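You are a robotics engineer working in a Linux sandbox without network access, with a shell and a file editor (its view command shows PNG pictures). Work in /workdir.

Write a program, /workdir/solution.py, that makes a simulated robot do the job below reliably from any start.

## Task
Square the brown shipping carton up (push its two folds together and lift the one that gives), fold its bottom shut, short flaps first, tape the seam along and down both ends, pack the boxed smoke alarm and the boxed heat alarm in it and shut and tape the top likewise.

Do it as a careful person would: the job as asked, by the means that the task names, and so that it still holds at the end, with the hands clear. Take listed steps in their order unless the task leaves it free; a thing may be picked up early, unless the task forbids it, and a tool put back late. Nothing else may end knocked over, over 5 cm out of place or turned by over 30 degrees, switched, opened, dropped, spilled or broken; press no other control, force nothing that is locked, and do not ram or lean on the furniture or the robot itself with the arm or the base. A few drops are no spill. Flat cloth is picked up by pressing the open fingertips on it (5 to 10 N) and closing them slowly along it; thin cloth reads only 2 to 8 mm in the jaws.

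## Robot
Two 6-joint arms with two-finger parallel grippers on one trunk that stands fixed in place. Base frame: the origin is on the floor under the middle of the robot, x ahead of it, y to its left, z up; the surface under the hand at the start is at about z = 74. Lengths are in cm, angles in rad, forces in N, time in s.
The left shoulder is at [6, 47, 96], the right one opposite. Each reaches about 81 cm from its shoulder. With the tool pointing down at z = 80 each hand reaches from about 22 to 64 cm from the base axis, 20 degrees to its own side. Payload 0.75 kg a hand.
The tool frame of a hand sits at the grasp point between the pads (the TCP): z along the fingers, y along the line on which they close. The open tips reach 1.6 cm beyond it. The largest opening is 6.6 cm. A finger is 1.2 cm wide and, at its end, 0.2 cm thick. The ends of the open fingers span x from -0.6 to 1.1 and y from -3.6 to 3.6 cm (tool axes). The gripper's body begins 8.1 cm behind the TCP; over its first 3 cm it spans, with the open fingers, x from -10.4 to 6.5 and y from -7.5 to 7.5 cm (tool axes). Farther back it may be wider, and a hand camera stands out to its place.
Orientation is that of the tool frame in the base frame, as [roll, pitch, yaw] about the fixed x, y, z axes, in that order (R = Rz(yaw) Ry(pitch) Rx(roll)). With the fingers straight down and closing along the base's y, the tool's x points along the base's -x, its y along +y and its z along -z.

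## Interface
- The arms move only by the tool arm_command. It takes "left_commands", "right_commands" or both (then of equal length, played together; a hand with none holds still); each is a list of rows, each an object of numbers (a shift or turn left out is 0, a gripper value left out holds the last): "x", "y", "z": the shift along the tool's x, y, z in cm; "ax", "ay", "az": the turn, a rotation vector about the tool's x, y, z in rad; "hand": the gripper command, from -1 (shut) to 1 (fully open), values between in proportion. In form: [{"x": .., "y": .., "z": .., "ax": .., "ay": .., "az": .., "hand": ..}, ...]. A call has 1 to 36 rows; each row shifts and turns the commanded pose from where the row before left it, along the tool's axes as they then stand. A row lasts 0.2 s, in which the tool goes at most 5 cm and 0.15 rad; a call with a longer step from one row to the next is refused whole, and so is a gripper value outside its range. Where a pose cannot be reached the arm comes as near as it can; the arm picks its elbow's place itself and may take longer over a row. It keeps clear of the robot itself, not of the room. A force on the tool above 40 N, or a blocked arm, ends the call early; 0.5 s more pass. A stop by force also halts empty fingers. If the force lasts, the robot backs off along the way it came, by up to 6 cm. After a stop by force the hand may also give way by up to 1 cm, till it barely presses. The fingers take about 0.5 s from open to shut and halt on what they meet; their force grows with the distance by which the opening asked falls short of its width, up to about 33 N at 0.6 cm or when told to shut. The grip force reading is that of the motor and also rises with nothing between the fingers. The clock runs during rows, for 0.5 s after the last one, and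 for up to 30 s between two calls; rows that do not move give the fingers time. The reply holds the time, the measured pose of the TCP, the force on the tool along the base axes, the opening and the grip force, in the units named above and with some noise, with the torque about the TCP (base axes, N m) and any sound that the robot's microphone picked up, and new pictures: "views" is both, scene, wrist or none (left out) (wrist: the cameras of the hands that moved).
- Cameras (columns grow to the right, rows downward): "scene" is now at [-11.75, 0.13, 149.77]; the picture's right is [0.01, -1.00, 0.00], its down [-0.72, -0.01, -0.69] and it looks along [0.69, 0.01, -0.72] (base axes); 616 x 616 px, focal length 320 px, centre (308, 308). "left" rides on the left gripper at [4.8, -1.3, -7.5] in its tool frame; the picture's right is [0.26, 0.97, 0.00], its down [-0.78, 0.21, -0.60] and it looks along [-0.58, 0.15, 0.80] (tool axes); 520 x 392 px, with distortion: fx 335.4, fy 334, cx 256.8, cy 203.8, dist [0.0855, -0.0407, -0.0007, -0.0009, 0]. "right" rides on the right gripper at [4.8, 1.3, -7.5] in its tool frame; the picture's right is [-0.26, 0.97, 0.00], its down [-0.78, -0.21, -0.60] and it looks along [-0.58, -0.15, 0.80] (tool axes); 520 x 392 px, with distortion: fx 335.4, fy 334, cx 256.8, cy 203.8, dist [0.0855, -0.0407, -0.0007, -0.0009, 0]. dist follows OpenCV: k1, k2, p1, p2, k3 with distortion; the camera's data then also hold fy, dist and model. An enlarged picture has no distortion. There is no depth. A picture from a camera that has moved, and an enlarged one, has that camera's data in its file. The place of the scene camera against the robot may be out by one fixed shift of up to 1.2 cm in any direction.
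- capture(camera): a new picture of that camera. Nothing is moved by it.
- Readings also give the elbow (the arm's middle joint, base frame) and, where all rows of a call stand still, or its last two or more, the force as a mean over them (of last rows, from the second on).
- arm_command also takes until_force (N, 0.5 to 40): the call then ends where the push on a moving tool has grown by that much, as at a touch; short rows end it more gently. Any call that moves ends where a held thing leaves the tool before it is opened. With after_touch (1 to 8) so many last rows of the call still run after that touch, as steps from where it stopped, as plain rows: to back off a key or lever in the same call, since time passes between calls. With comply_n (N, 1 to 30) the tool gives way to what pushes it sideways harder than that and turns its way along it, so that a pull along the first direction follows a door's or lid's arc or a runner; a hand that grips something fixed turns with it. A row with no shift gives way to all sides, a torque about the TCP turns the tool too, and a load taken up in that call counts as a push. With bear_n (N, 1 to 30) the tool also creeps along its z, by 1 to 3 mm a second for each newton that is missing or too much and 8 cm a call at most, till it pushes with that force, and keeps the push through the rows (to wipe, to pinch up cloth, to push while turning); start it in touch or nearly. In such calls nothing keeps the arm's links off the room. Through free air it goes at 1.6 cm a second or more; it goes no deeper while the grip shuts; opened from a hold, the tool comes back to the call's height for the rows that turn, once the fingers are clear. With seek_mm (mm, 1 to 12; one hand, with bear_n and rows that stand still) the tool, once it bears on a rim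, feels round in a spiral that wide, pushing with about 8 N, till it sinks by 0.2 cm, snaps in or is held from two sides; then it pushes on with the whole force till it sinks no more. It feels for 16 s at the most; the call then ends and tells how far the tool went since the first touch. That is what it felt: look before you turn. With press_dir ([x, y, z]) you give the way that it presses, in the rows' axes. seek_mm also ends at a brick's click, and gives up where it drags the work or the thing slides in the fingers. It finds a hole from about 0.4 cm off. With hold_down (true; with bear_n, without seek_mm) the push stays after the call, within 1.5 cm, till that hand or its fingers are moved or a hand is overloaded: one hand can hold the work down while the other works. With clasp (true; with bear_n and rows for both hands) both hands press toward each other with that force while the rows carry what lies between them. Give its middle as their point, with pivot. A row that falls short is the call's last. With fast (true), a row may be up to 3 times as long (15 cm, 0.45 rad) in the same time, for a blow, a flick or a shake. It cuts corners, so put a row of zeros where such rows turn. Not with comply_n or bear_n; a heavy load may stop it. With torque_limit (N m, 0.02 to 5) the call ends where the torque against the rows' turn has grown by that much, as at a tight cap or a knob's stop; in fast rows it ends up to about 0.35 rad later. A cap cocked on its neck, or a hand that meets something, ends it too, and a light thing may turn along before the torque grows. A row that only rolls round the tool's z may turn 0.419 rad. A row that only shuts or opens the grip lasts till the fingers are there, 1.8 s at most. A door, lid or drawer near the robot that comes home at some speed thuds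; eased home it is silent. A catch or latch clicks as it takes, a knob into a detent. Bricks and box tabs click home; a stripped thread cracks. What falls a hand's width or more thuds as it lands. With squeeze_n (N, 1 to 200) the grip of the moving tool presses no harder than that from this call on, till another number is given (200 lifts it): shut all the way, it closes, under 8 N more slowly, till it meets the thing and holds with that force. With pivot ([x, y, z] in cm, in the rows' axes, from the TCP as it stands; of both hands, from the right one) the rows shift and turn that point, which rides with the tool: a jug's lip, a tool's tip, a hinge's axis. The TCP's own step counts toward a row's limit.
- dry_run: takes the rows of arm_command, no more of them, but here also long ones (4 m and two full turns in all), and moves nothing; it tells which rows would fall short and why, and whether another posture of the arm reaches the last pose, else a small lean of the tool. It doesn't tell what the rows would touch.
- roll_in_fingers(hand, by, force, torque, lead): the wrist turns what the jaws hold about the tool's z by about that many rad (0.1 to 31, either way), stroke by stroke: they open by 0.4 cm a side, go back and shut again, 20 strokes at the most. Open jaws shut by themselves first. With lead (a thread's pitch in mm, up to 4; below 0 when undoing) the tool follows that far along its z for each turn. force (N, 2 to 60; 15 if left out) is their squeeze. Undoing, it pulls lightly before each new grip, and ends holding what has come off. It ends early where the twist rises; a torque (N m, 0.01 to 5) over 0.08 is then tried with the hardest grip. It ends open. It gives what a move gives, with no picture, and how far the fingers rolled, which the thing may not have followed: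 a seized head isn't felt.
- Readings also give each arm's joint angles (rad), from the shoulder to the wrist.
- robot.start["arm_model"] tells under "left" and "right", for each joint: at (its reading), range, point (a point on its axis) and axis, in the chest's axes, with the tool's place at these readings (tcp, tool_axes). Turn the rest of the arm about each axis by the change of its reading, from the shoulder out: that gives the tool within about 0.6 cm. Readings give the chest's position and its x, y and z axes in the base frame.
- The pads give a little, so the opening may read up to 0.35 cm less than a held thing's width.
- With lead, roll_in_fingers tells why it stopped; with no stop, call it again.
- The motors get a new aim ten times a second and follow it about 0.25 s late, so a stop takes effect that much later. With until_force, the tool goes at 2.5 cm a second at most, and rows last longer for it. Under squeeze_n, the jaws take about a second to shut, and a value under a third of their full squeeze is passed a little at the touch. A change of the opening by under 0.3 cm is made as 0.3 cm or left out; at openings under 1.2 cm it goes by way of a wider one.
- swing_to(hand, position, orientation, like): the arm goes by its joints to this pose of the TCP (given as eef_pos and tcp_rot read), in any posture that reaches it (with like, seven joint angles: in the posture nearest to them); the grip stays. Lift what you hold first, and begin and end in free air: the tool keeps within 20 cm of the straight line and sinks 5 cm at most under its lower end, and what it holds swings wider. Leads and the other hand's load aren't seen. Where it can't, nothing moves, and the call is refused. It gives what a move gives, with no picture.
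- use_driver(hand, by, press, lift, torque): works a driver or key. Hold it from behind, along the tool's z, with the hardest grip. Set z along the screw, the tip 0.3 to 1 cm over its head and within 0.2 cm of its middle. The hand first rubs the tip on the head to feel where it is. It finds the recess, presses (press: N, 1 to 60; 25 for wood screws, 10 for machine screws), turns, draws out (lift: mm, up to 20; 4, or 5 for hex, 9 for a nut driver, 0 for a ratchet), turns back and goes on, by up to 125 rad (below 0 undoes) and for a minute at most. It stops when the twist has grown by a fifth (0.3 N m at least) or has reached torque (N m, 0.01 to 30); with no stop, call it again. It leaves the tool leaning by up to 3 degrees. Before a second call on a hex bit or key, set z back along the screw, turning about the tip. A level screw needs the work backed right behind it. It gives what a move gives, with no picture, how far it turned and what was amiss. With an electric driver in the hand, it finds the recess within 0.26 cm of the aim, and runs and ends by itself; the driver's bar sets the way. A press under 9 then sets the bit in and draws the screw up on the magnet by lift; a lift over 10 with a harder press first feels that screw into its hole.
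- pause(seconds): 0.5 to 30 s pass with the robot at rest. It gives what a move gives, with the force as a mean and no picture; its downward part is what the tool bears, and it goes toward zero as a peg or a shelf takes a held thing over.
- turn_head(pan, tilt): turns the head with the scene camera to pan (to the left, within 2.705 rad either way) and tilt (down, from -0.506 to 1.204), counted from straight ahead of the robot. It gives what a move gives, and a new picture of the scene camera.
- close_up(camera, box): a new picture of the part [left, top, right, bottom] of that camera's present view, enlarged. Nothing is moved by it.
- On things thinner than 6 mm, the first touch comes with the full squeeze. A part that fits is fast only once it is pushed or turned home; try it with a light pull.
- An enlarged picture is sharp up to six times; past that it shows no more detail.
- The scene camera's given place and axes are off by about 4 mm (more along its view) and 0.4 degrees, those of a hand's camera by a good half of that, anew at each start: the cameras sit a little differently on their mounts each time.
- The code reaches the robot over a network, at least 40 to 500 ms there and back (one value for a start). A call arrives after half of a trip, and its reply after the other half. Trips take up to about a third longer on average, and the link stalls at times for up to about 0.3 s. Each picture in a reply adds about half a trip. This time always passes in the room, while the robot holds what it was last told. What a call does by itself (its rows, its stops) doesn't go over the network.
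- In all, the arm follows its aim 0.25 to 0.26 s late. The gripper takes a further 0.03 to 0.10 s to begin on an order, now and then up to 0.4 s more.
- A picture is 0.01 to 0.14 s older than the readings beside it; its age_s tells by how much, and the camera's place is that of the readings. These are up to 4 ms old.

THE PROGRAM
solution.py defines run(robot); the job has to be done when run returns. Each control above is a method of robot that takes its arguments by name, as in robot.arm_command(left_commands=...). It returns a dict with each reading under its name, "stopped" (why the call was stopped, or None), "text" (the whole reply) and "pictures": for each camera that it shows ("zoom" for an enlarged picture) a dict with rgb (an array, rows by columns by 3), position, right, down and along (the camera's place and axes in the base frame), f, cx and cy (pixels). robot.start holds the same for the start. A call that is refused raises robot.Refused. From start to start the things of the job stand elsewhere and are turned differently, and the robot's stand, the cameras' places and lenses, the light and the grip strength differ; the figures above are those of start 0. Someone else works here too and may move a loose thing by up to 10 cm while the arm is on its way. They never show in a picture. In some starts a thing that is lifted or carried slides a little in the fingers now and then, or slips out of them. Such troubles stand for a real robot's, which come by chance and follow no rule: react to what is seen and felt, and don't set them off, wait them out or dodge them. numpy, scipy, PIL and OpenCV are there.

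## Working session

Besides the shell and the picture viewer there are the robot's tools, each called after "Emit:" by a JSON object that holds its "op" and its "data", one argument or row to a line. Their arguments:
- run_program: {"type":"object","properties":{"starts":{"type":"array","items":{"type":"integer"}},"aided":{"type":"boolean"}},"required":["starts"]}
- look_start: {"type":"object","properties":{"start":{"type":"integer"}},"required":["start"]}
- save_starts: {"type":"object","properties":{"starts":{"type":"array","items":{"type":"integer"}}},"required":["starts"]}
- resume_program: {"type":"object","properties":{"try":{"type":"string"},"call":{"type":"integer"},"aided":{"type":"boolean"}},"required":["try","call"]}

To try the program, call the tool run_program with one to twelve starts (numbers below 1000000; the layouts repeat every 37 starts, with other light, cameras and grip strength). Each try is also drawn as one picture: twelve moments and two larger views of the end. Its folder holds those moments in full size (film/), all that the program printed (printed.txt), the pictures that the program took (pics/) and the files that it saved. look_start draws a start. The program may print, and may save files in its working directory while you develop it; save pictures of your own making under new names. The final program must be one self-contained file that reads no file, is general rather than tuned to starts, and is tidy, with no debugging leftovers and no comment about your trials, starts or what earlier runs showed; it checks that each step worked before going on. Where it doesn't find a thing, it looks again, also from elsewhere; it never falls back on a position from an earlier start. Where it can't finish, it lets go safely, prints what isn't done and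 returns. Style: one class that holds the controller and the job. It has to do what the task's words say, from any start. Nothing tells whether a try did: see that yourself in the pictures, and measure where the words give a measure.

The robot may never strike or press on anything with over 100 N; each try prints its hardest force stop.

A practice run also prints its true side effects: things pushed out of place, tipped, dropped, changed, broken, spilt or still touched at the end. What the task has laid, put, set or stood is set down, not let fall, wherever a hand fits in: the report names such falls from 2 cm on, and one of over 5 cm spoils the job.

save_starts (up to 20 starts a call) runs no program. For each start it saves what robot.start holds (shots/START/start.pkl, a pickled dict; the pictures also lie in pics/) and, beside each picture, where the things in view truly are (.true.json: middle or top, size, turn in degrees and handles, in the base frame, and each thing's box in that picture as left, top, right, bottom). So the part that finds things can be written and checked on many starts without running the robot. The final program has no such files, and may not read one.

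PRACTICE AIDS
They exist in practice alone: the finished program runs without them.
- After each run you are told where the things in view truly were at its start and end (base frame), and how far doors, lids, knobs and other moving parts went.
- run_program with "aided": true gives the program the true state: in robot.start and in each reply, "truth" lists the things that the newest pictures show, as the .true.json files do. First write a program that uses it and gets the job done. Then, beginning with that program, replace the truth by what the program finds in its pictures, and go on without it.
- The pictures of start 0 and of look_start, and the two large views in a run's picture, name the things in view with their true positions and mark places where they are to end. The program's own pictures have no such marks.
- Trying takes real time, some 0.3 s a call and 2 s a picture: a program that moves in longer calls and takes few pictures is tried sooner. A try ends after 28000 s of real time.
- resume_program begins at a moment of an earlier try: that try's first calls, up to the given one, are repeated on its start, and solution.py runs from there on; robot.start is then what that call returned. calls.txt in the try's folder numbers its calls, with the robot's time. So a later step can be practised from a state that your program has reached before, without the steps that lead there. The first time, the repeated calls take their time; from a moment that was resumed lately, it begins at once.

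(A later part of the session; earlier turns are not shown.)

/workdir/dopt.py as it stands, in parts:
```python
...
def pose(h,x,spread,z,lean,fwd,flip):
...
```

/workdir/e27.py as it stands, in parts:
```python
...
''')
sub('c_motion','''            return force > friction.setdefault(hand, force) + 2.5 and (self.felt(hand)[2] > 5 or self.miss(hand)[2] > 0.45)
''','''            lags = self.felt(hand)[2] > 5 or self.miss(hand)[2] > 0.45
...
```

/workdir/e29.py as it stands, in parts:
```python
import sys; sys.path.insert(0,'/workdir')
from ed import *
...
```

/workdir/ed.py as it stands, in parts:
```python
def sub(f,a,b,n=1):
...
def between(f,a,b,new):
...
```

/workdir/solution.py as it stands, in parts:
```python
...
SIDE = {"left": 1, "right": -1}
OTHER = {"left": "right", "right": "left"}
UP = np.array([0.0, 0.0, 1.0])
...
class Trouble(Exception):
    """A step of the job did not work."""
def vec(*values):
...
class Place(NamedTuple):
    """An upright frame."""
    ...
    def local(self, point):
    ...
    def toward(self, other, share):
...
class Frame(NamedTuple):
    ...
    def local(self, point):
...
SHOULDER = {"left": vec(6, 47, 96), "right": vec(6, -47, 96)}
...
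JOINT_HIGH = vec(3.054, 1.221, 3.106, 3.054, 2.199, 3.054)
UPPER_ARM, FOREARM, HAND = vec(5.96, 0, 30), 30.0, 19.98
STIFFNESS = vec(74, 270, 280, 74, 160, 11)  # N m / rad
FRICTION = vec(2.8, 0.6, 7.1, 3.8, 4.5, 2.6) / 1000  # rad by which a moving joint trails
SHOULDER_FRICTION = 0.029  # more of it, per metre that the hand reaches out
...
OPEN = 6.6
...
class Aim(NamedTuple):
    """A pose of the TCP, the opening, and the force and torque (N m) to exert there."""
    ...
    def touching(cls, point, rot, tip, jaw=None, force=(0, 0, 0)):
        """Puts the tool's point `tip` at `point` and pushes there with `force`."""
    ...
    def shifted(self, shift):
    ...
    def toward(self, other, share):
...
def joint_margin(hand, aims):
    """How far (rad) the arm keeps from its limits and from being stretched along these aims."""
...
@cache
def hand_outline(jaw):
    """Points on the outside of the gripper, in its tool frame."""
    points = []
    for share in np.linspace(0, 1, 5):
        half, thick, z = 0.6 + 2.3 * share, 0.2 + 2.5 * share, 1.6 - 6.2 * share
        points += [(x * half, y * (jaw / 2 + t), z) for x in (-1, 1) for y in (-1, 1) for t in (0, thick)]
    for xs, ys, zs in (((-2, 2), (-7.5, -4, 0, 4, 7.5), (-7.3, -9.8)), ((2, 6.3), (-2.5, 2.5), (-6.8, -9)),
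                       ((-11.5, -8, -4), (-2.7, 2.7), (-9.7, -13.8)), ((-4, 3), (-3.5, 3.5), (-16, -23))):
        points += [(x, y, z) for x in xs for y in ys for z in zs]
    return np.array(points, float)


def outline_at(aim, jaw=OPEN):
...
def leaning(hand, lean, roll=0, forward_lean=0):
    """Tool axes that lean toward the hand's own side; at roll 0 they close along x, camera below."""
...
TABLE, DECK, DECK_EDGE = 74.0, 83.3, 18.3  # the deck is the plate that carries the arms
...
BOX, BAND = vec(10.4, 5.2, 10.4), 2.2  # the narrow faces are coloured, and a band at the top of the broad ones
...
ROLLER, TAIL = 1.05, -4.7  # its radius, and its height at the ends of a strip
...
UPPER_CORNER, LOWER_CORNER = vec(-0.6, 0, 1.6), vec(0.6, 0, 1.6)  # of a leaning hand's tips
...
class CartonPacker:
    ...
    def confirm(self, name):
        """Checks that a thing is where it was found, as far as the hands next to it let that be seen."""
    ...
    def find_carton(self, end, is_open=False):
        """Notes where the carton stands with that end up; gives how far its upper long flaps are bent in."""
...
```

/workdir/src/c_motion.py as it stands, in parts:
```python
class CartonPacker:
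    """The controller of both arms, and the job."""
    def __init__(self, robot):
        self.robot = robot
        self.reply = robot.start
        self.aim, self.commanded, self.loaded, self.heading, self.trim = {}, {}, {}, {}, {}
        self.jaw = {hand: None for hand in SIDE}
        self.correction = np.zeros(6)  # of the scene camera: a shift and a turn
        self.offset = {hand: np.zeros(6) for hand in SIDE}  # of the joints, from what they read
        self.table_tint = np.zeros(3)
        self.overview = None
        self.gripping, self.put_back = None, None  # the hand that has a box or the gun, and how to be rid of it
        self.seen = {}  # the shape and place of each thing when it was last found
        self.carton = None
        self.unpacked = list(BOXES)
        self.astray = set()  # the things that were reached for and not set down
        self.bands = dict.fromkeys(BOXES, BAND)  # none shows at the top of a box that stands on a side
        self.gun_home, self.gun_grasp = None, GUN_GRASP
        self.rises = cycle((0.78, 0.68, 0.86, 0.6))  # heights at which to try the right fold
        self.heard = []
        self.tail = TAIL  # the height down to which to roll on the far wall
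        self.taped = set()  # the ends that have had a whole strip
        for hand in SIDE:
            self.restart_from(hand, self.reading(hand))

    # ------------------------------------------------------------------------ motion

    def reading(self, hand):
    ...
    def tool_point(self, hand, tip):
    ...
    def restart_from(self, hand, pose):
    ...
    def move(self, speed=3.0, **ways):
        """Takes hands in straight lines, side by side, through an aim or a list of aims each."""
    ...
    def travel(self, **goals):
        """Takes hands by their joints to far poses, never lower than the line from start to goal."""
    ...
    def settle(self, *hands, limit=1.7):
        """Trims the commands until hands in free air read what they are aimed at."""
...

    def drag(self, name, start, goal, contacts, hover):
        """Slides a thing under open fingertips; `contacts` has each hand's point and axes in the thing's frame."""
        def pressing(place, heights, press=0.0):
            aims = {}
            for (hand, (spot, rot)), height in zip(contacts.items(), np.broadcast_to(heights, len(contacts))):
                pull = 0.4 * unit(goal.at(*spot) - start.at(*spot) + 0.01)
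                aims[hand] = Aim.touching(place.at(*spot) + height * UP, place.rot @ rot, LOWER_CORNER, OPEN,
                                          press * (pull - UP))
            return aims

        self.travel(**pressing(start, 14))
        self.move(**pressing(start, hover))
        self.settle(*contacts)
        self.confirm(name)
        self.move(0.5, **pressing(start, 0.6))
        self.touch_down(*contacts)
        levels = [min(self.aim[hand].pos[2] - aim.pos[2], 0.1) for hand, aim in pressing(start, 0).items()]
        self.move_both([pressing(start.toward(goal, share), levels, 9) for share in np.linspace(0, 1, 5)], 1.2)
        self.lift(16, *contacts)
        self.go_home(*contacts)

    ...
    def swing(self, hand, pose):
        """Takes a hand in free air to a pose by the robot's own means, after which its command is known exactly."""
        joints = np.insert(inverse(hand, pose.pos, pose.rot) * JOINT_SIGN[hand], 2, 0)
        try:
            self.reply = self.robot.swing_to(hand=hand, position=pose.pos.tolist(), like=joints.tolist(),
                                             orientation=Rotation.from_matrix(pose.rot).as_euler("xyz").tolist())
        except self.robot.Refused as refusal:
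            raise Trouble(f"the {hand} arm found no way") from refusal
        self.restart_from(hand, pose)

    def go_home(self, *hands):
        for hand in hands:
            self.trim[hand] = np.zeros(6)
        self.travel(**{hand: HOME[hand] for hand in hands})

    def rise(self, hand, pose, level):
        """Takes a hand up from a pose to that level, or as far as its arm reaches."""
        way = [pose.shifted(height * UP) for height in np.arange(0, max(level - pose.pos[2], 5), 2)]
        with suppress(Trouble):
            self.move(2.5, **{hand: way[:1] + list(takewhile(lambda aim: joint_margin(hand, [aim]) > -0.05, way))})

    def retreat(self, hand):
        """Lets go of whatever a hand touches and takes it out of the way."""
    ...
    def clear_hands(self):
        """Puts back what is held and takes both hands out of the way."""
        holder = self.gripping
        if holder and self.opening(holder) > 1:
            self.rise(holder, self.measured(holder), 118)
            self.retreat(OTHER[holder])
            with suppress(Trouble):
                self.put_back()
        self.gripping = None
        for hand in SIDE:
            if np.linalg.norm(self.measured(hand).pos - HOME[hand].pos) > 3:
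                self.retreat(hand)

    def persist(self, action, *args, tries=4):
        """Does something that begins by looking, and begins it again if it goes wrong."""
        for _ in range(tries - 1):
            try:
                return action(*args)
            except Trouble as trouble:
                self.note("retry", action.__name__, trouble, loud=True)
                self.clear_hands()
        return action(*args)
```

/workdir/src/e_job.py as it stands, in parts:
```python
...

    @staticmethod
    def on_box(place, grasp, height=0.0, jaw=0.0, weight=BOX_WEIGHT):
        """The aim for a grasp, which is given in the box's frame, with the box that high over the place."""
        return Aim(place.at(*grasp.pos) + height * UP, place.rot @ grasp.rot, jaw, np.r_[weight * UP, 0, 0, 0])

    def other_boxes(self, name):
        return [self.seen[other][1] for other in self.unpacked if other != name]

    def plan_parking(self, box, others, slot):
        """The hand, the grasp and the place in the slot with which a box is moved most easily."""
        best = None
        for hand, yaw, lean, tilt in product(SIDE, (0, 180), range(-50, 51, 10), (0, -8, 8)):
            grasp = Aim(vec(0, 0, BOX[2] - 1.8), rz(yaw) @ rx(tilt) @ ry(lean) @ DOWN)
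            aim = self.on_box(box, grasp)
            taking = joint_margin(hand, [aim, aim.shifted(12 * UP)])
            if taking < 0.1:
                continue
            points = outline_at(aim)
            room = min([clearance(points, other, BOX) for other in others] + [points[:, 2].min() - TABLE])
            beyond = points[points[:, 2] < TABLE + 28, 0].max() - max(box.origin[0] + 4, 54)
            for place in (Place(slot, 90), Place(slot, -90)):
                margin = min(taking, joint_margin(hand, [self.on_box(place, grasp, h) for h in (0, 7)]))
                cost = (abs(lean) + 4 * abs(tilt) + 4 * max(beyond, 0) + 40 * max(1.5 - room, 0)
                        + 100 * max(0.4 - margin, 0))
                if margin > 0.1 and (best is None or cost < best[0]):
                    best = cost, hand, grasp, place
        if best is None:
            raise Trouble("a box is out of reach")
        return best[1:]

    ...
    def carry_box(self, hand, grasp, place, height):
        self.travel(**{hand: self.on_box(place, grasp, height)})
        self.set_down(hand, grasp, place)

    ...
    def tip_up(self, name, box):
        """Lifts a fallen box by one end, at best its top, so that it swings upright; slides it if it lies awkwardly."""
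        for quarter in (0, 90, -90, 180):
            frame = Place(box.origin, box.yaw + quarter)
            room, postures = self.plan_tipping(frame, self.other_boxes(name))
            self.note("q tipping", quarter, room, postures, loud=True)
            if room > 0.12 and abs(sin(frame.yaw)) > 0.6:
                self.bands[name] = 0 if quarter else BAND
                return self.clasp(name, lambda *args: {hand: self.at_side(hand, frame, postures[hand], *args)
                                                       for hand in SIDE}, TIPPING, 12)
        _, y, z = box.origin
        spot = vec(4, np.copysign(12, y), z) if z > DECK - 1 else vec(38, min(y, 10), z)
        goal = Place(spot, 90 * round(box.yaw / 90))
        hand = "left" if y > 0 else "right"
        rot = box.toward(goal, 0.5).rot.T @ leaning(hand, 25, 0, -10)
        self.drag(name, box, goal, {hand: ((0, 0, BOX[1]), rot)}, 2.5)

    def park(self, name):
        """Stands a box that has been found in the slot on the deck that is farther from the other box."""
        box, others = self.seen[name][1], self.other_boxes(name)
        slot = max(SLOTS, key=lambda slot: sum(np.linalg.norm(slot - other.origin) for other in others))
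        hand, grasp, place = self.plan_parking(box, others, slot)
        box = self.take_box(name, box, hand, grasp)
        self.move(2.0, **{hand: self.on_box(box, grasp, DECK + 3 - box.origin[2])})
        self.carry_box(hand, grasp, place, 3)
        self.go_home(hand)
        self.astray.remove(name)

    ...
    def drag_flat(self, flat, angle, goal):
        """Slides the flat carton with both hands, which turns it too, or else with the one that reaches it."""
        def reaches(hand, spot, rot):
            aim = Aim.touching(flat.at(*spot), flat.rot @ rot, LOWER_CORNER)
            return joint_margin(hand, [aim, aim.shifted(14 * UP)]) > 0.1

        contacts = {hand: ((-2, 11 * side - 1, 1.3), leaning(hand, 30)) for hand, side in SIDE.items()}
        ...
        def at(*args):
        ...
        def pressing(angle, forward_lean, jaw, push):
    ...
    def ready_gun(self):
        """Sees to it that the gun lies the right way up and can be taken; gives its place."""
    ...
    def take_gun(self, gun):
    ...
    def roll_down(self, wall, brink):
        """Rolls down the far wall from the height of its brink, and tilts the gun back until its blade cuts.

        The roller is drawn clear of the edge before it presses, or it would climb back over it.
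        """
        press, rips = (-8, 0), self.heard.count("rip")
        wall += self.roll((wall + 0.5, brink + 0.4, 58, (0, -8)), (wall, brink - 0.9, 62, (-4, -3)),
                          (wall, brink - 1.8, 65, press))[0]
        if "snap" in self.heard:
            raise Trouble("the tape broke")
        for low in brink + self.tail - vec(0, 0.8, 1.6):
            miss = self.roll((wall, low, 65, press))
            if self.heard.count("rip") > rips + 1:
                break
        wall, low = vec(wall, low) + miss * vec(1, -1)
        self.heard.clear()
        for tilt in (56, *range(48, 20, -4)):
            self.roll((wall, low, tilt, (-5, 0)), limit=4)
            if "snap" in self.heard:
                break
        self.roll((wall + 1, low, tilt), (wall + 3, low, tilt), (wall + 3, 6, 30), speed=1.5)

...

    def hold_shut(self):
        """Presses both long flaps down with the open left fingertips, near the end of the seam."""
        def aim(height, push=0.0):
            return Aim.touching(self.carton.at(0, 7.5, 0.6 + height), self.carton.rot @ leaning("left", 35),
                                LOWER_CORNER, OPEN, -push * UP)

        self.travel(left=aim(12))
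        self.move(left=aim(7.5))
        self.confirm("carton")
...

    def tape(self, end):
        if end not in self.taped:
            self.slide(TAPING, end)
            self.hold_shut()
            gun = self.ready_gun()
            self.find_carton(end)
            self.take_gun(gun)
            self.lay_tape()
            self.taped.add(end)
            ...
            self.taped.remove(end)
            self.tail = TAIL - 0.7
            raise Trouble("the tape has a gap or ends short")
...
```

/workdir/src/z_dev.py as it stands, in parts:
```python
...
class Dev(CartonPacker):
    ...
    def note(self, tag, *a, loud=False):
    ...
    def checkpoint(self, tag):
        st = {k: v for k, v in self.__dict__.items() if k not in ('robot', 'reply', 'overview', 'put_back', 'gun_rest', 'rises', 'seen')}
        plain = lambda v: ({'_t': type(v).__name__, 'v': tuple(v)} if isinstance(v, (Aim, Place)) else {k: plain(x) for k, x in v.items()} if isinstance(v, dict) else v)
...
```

```bash
cd /workdir && cp -r src src_164 && cat ed.py && cat > e30.py <<'E'
import sys; sys.path.insert(0,'/workdir')
from ed import *
# ---- stretched arm
sub('a_head', '''UPPER_ARM, FOREARM, HAND = vec(5.96, 0, 30), 30.0, 19.98
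''', '''UPPER_ARM, FOREARM, HAND = vec(5.96, 0, 30), 30.0, 19.98
REACH = 59.5  # from shoulder to wrist; a straighter arm follows poorly
''')
sub('a_head', '''@cache
def hand_outline''', '''def drawn_in(hand, aim):
    """The aim, moved level toward the shoulder as far as it takes to keep the arm bent."""
    wrist = aim.pos - HAND * aim.rot[:, 2] - SHOULDER[hand]
    share = np.sqrt(max(REACH ** 2 - wrist[2] ** 2, 0)) / np.hypot(*wrist[:2])
    return aim.shifted(min(share - 1, 0) * wrist * vec(1, 1, 0))


@cache
def hand_outline''')
sub('e_job', 'taking = joint_margin(hand, [aim, aim.shifted(12 * UP)])', 'taking = joint_margin(hand, [aim, aim.shifted(9 * UP)])')
sub('e_job', 'self.travel(**{hand: self.on_box(place, grasp, height)})', 'self.travel(**{hand: drawn_in(hand, self.on_box(place, grasp, height))})')
sub('e_job', 'self.move(2.0, **{hand: self.on_box(box, grasp, DECK + 3 - box.origin[2])})', 'self.move(2.0, **{hand: drawn_in(hand, self.on_box(box, grasp, DECK + 3 - box.origin[2]))})')
sub('e_job', '''        rot = box.toward(goal, 0.5).rot.T @ leaning(hand, 25, 0, -10)
        self.drag(name, box, goal, {hand: ((0, 0, BOX[1]), rot)}, 2.5)
''', '''        top, halfway = (0, 0, BOX[1]), box.toward(goal, 0.5)
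        rots = [halfway.rot.T @ leaning(hand, lean, 0, forward) for lean, forward in ((25, -10), (30, -25), (35, -40))]
        rot = max(rots, key=lambda rot: min(self.hovering(hand, box, top, rot, 8), 0.15))
        self.drag(name, box, goal, {hand: (top, rot)}, 2.5)
''')
sub('e_job', '''        def reaches(hand, spot, rot):
            aim = Aim.touching(flat.at(*spot), flat.rot @ rot, LOWER_CORNER)
            return joint_margin(hand, [aim, aim.shifted(14 * UP)]) > 0.1
''', '''        def reaches(hand, spot, rot):
            return self.hovering(hand, flat, spot, rot, 14) > 0.1
''')
sub('c_motion', '''    def drag(self, name''', '''    @staticmethod
    def hovering(hand, place, spot, rot, height):
        """The margin of the joints with the fingertips on a spot of a thing, and that high over it."""
        aim = Aim.touching(place.at(*spot), place.rot @ rot, LOWER_CORNER)
        return joint_margin(hand, [aim, aim.shifted(height * UP)])

    def drag(self, name''')
sub('c_motion', '''        self.travel(**pressing(start, 14))
''', '''        self.travel(**{hand: drawn_in(hand, aim) for hand, aim in pressing(start, 14).items()})
''')
sub('c_motion', '''        way = [pose.shifted(height * UP) for height in np.arange(0, max(level - pose.pos[2], 5), 2)]
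''', '''        way = [drawn_in(hand, pose.shifted(height * UP)) for height in np.arange(0, max(level - pose.pos[2], 5), 2)]
''')
# ---- the command after a stop
sub('c_motion', '''        self.jaw = {hand: None for hand in SIDE}
''', '''        self.jaw = {hand: None for hand in SIDE}
        self.adrift = set()  # the hands whose command is known only roughly, since a stop
''')
sub('c_motion', '''            self.restart_from(hand, self.reading(hand))
            self.jaw[hand] = None
''', '''            self.restart_from(hand, self.reading(hand))
            self.adrift.add(hand)
            self.jaw[hand] = None
''')
sub('c_motion', '''        self.restart_from(hand, pose)

    def go_home''', '''        self.restart_from(hand, pose)
        self.adrift.discard(hand)

    def regain_commands(self):
        """Both hands have to be in free air."""
        for hand in sorted(self.adrift):
            with suppress(Trouble):
                self.swing(hand, self.commanded[hand])

    def go_home''')
sub('c_motion', '''            self.retreat(OTHER[holder])
''', '''            self.retreat(OTHER[holder])
            self.regain_commands()
''')
between('c_motion', '''        for _ in range(tries - 1):
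''', None, '') if False else None
s=open('src/c_motion.py').read()
a=s.index("        for _ in range(tries - 1):")
s=s[:a]+'''        for tries_left in reversed(range(tries)):
            self.regain_commands()
            try:
                return action(*args)
            except Trouble as trouble:
                self.note("retry", action.__name__, trouble, loud=True)
                if not tries_left:
                    raise
                self.clear_hands()
'''
open('src/c_motion.py','w').write(s)
# ---- the hold
sub('c_motion', '''        self.tail = TAIL  # the height down to which to roll on the far wall
''', '''        self.gaps = {"bottom": 0.4, "top": -0.1}  # how far off the seam the long flaps gape
        self.endings = cycle(((TAIL, 8), (TAIL - 0.7, 8), (TAIL - 0.7, 5.5)))  # how low and hard to roll on the far wall
        self.ending = next(self.endings)
''')
s=open('src/e_job.py').read()
a,b=s.index("    def hold_shut(self):"),s.index("    def tape(self, end):")
s=s[:a]+'''    def hold_shut(self, end):
        """Presses both long flaps down with the open left fingertips, near the end of the seam.

        If one finger misses its flap, the other one shoves the carton toward it.
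        """
        def aim(height, push=0.0):
            return Aim.touching(carton.at(self.gaps[end], 7.5, 0.6 + height), carton.rot @ leaning("left", 35),
                                LOWER_CORNER, OPEN, -push * UP)

        carton = self.carton
        self.travel(left=aim(12))
        self.move(left=aim(7.5))
        self.settle("left")
        self.confirm("carton")
        self.move(1.2, left=[aim(5), aim(2.5, 5), aim(0, 9), aim(0, 12)])
        self.note("held shut", self.carton.local(self.tool_point("left", LOWER_CORNER)))
        self.find_carton(end)
        shove = carton.local(self.carton.origin)[0]
        if abs(shove) > 1:
            self.gaps[end] += np.copysign(0.4, shove)
            raise Trouble("a long flap was not pressed down")

'''+s[b:]
open('src/e_job.py','w').write(s)
sub('e_job', '''            self.hold_shut()
            gun = self.ready_gun()
            self.find_carton(end)
            self.take_gun(gun)
''', '''            self.hold_shut(end)
            self.take_gun(self.ready_gun())
''')
sub('e_job', "self.tail = TAIL - 0.7", "self.ending = next(self.endings)")
sub('e_job', '''        press, rips = (-8, 0), self.heard.count("rip")
''', '''        tail, push = self.ending
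        press, rips = (-push, 0), self.heard.count("rip")
''')
sub('e_job', "brink + self.tail - vec", "brink + tail - vec")
E
python3 e30.py && sed -i "s/'gun_rest', 'rises', 'seen')/'gun_rest', 'rises', 'endings', 'seen')/" src/z_dev.py && diff -r src_164 src | grep -c '^>' && python3 build.py final && python3 lint.py; awk 'length>120' solution.py
cat > q3.py <<'E'
import numpy as np
from solution import *
np.set_printoptions(precision=2, suppress=True, linewidth=170)
for x,y,yaw in ((63,7.5,171),(66,12,100),(58,0,30),(62,20,45),(50,10,0),(66,5,0),(60,-3,10)):
    box=Place(vec(x,y,74),yaw); goal=Place(vec(38,min(y,10),74),90*round(yaw/90)); h='left' if y>0 else 'right'; half=box.toward(goal,.5)
    out=[]
    for lean,f in ((25,-10),(30,-25),(35,-40),(40,-30),(20,-45)):
        rot=half.rot.T@leaning(h,lean,0,f)
        a=Aim.touching(box.at(0,0,5.2),box.rot@rot,LOWER_CORNER); P=outline_at(a)
        tips=a.pos+np.array([(0.6,s*3.4,1.6) for s in (-1,1)])@a.rot.T
        out.append('%.2f/%.2f low %.1f tips %s'%(CartonPacker.hovering(h,box,(0,0,5.2),rot,8),CartonPacker.hovering(h,goal,(0,0,5.2),rot,16),P[:,2].min()-74,tips[:,2]-79.2))
    print(x,y,yaw,*out,sep=' | ')
E
python3 q3.py
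```

```text
def sub(f,a,b,n=1):
    f='src/'+f+'.py'; s=open(f).read(); assert a in s,(f,a); open(f,'w').write(s.replace(a,b,n))
def between(f,a,b,new):
    f='src/'+f+'.py'; s=open(f).read(); i=s.index(a); j=s.index(b,i+1) if b else len(s); open(f,'w').write(s[:i]+new+s[j:])
61
once: []
flipped_gun_shape {'eye'}
tube_shape {'eye'}
carton_shape {'eye'}
attrs set()
        self.endings = cycle(((TAIL, 8), (TAIL - 0.7, 8), (TAIL - 0.7, 5.5)))  # how low and hard to roll on the far wall
63 | 7.5 | 171 | -0.11/0.29 low 4.6 tips [-0.59  0.59] | 0.17/-0.07 low 3.7 tips [-1.44  1.44] | 0.24/0.11 low 3.0 tips [-2.19  2.19] | 0.20/-1.00 low 3.5 tips [-1.7  1.7] | 0.10/0.42 low 2.7 tips [-2.4  2.4]
66 | 12 | 100 | -0.11/0.35 low 4.6 tips [-0.59  0.59] | 0.19/0.04 low 3.7 tips [-1.44  1.44] | 0.15/-1.00 low 3.0 tips [-2.19  2.19] | 0.23/-1.00 low 3.5 tips [-1.7  1.7] | 0.15/0.30 low 2.7 tips [-2.4  2.4]
58 | 0 | 30 | -0.11/0.39 low 4.6 tips [ 0.59 -0.59] | 0.11/0.21 low 3.7 tips [ 1.44 -1.44] | 0.23/0.35 low 3.0 tips [ 2.19 -2.19] | 0.15/0.15 low 3.5 tips [ 1.7 -1.7] | 0.11/0.47 low 2.7 tips [ 2.4 -2.4]
62 | 20 | 45 | 0.38/0.53 low 4.6 tips [-0.59  0.59] | 0.19/0.28 low 3.7 tips [-1.44  1.44] | -0.03/-1.00 low 3.0 tips [-2.19  2.19] | 0.08/-0.02 low 3.5 tips [-1.7  1.7] | 0.27/-0.08 low 2.7 tips [-2.4  2.4]
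50 | 10 | 0 | 0.51/0.30 low 4.6 tips [-0.59  0.59] | 0.16/-0.03 low 3.7 tips [-1.44  1.44] | -1.00/0.00 low 3.0 tips [-2.19  2.19] | 0.23/-1.00 low 3.5 tips [-1.7  1.7] | 0.15/0.37 low 2.7 tips [-2.4  2.4]
66 | 5 | 0 | -0.11/0.35 low 4.6 tips [-0.59  0.59] | -0.15/-0.05 low 3.7 tips [-1.44  1.44] | 0.13/0.08 low 3.0 tips [-2.19  2.19] | 0.04/-1.00 low 3.5 tips [-1.7  1.7] | 0.12/0.37 low 2.7 tips [-2.4  2.4]
60 | -3 | 10 | -0.11/0.35 low 4.6 tips [ 0.59 -0.59] | 0.18/0.02 low 3.7 tips [ 1.44 -1.44] | 0.17/0.19 low 3.0 tips [ 2.19 -2.19] | 0.21/-0.07 low 3.5 tips [ 1.7 -1.7] | 0.15/0.45 low 2.7 tips [ 2.4 -2.4]
```

```bash
cd /workdir && wc -l src/*.py && cat e30.py
```

```text
   229 src/a_head.py
    42 src/b_things.py
   214 src/b_vision.py
   316 src/c_motion.py
   156 src/d_see.py
   869 src/e_job.py
   122 src/z_dev.py
  1948 total
import sys; sys.path.insert(0,'/workdir')
from ed import *
# ---- stretched arm
sub('a_head', '''UPPER_ARM, FOREARM, HAND = vec(5.96, 0, 30), 30.0, 19.98
''', '''UPPER_ARM, FOREARM, HAND = vec(5.96, 0, 30), 30.0, 19.98
REACH = 59.5  # from shoulder to wrist; a straighter arm follows poorly
''')
sub('a_head', '''@cache
def hand_outline''', '''def drawn_in(hand, aim):
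    """The aim, moved level toward the shoulder as far as it takes to keep the arm bent."""
    wrist = aim.pos - HAND * aim.rot[:, 2] - SHOULDER[hand]
    share = np.sqrt(max(REACH ** 2 - wrist[2] ** 2, 0)) / np.hypot(*wrist[:2])
    return aim.shifted(min(share - 1, 0) * wrist * vec(1, 1, 0))


@cache
def hand_outline''')
sub('e_job', 'taking = joint_margin(hand, [aim, aim.shifted(12 * UP)])', 'taking = joint_margin(hand, [aim, aim.shifted(9 * UP)])')
sub('e_job', 'self.travel(**{hand: self.on_box(place, grasp, height)})', 'self.travel(**{hand: drawn_in(hand, self.on_box(place, grasp, height))})')
sub('e_job', 'self.move(2.0, **{hand: self.on_box(box, grasp, DECK + 3 - box.origin[2])})', 'self.move(2.0, **{hand: drawn_in(hand, self.on_box(box, grasp, DECK + 3 - box.origin[2]))})')
sub('e_job', '''        rot = box.toward(goal, 0.5).rot.T @ leaning(hand, 25, 0, -10)
        self.drag(name, box, goal, {hand: ((0, 0, BOX[1]), rot)}, 2.5)
''', '''        top, halfway = (0, 0, BOX[1]), box.toward(goal, 0.5)
        rots = [halfway.rot.T @ leaning(hand, lean, 0, forward) for lean, forward in ((25, -10), (30, -25), (35, -40))]
        rot = max(rots, key=lambda rot: min(self.hovering(hand, box, top, rot, 8), 0.15))
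        self.drag(name, box, goal, {hand: (top, rot)}, 2.5)
''')
sub('e_job', '''        def reaches(hand, spot, rot):
            aim = Aim.touching(flat.at(*spot), flat.rot @ rot, LOWER_CORNER)
            return joint_margin(hand, [aim, aim.shifted(14 * UP)]) > 0.1
''', '''        def reaches(hand, spot, rot):
            return self.hovering(hand, flat, spot, rot, 14) > 0.1
''')
sub('c_motion', '''    def drag(self, name''', '''    @staticmethod
    def hovering(hand, place, spot, rot, height):
        """The margin of the joints with the fingertips on a spot of a thing, and that high over it."""
        aim = Aim.touching(place.at(*spot), place.rot @ rot, LOWER_CORNER)
        return joint_margin(hand, [aim, aim.shifted(height * UP)])

    def drag(self, name''')
sub('c_motion', '''        self.travel(**pressing(start, 14))
''', '''        self.travel(**{hand: drawn_in(hand, aim) for hand, aim in pressing(start, 14).items()})
''')
sub('c_motion', '''        way = [pose.shifted(height * UP) for height in np.arange(0, max(level - pose.pos[2], 5), 2)]
''', '''        way = [drawn_in(hand, pose.shifted(height * UP)) for height in np.arange(0, max(level - pose.pos[2], 5), 2)]
''')
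# ---- the command after a stop
sub('c_motion', '''        self.jaw = {hand: None for hand in SIDE}
''', '''        self.jaw = {hand: None for hand in SIDE}
        self.adrift = set()  # the hands whose command is known only roughly, since a stop
''')
sub('c_motion', '''            self.restart_from(hand, self.reading(hand))
            self.jaw[hand] = None
''', '''            self.restart_from(hand, self.reading(hand))
            self.adrift.add(hand)
            self.jaw[hand] = None
''')
sub('c_motion', '''        self.restart_from(hand, pose)

    def go_home''', '''        self.restart_from(hand, pose)
        self.adrift.discard(hand)

    def regain_commands(self):
        """Both hands have to be in free air."""
        for hand in sorted(self.adrift):
            with suppress(Trouble):
                self.swing(hand, self.commanded[hand])

    def go_home''')
sub('c_motion', '''            self.retreat(OTHER[holder])
''', '''            self.retreat(OTHER[holder])
            self.regain_commands()
''')
between('c_motion', '''        for _ in range(tries - 1):
''', None, '') if False else None
s=open('src/c_motion.py').read()
a=s.index("        for _ in range(tries - 1):")
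s=s[:a]+'''        for tries_left in reversed(range(tries)):
            self.regain_commands()
            try:
                return action(*args)
            except Trouble as trouble:
                self.note("retry", action.__name__, trouble, loud=True)
                if not tries_left:
                    raise
                self.clear_hands()
'''
open('src/c_motion.py','w').write(s)
# ---- the hold
sub('c_motion', '''        self.tail = TAIL  # the height down to which to roll on the far wall
''', '''        self.gaps = {"bottom": 0.4, "top": -0.1}  # how far off the seam the long flaps gape
        self.endings = cycle(((TAIL, 8), (TAIL - 0.7, 8), (TAIL - 0.7, 5.5)))  # how low and hard to roll on the far wall
        self.ending = next(self.endings)
''')
s=open('src/e_job.py').read()
a,b=s.index("    def hold_shut(self):"),s.index("    def tape(self, end):")
s=s[:a]+'''    def hold_shut(self, end):
        """Presses both long flaps down with the open left fingertips, near the end of the seam.

        If one finger misses its flap, the other one shoves the carton toward it.
        """
        def aim(height, push=0.0):
            return Aim.touching(carton.at(self.gaps[end], 7.5, 0.6 + height), carton.rot @ leaning("left", 35),
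                                LOWER_CORNER, OPEN, -push * UP)

        carton = self.carton
        self.travel(left=aim(12))
        self.move(left=aim(7.5))
        self.settle("left")
        self.confirm("carton")
        self.move(1.2, left=[aim(5), aim(2.5, 5), aim(0, 9), aim(0, 12)])
        self.note("held shut", self.carton.local(self.tool_point("left", LOWER_CORNER)))
        self.find_carton(end)
        shove = carton.local(self.carton.origin)[0]
        if abs(shove) > 1:
            self.gaps[end] += np.copysign(0.4, shove)
            raise Trouble("a long flap was not pressed down")

'''+s[b:]
open('src/e_job.py','w').write(s)
sub('e_job', '''            self.hold_shut()
            gun = self.ready_gun()
            self.find_carton(end)
            self.take_gun(gun)
''', '''            self.hold_shut(end)
            self.take_gun(self.ready_gun())
''')
sub('e_job', "self.tail = TAIL - 0.7", "self.ending = next(self.endings)")
sub('e_job', '''        press, rips = (-8, 0), self.heard.count("rip")
''', '''        tail, push = self.ending
        press, rips = (-push, 0), self.heard.count("rip")
''')
sub('e_job', "brink + self.tail - vec", "brink + tail - vec")
```

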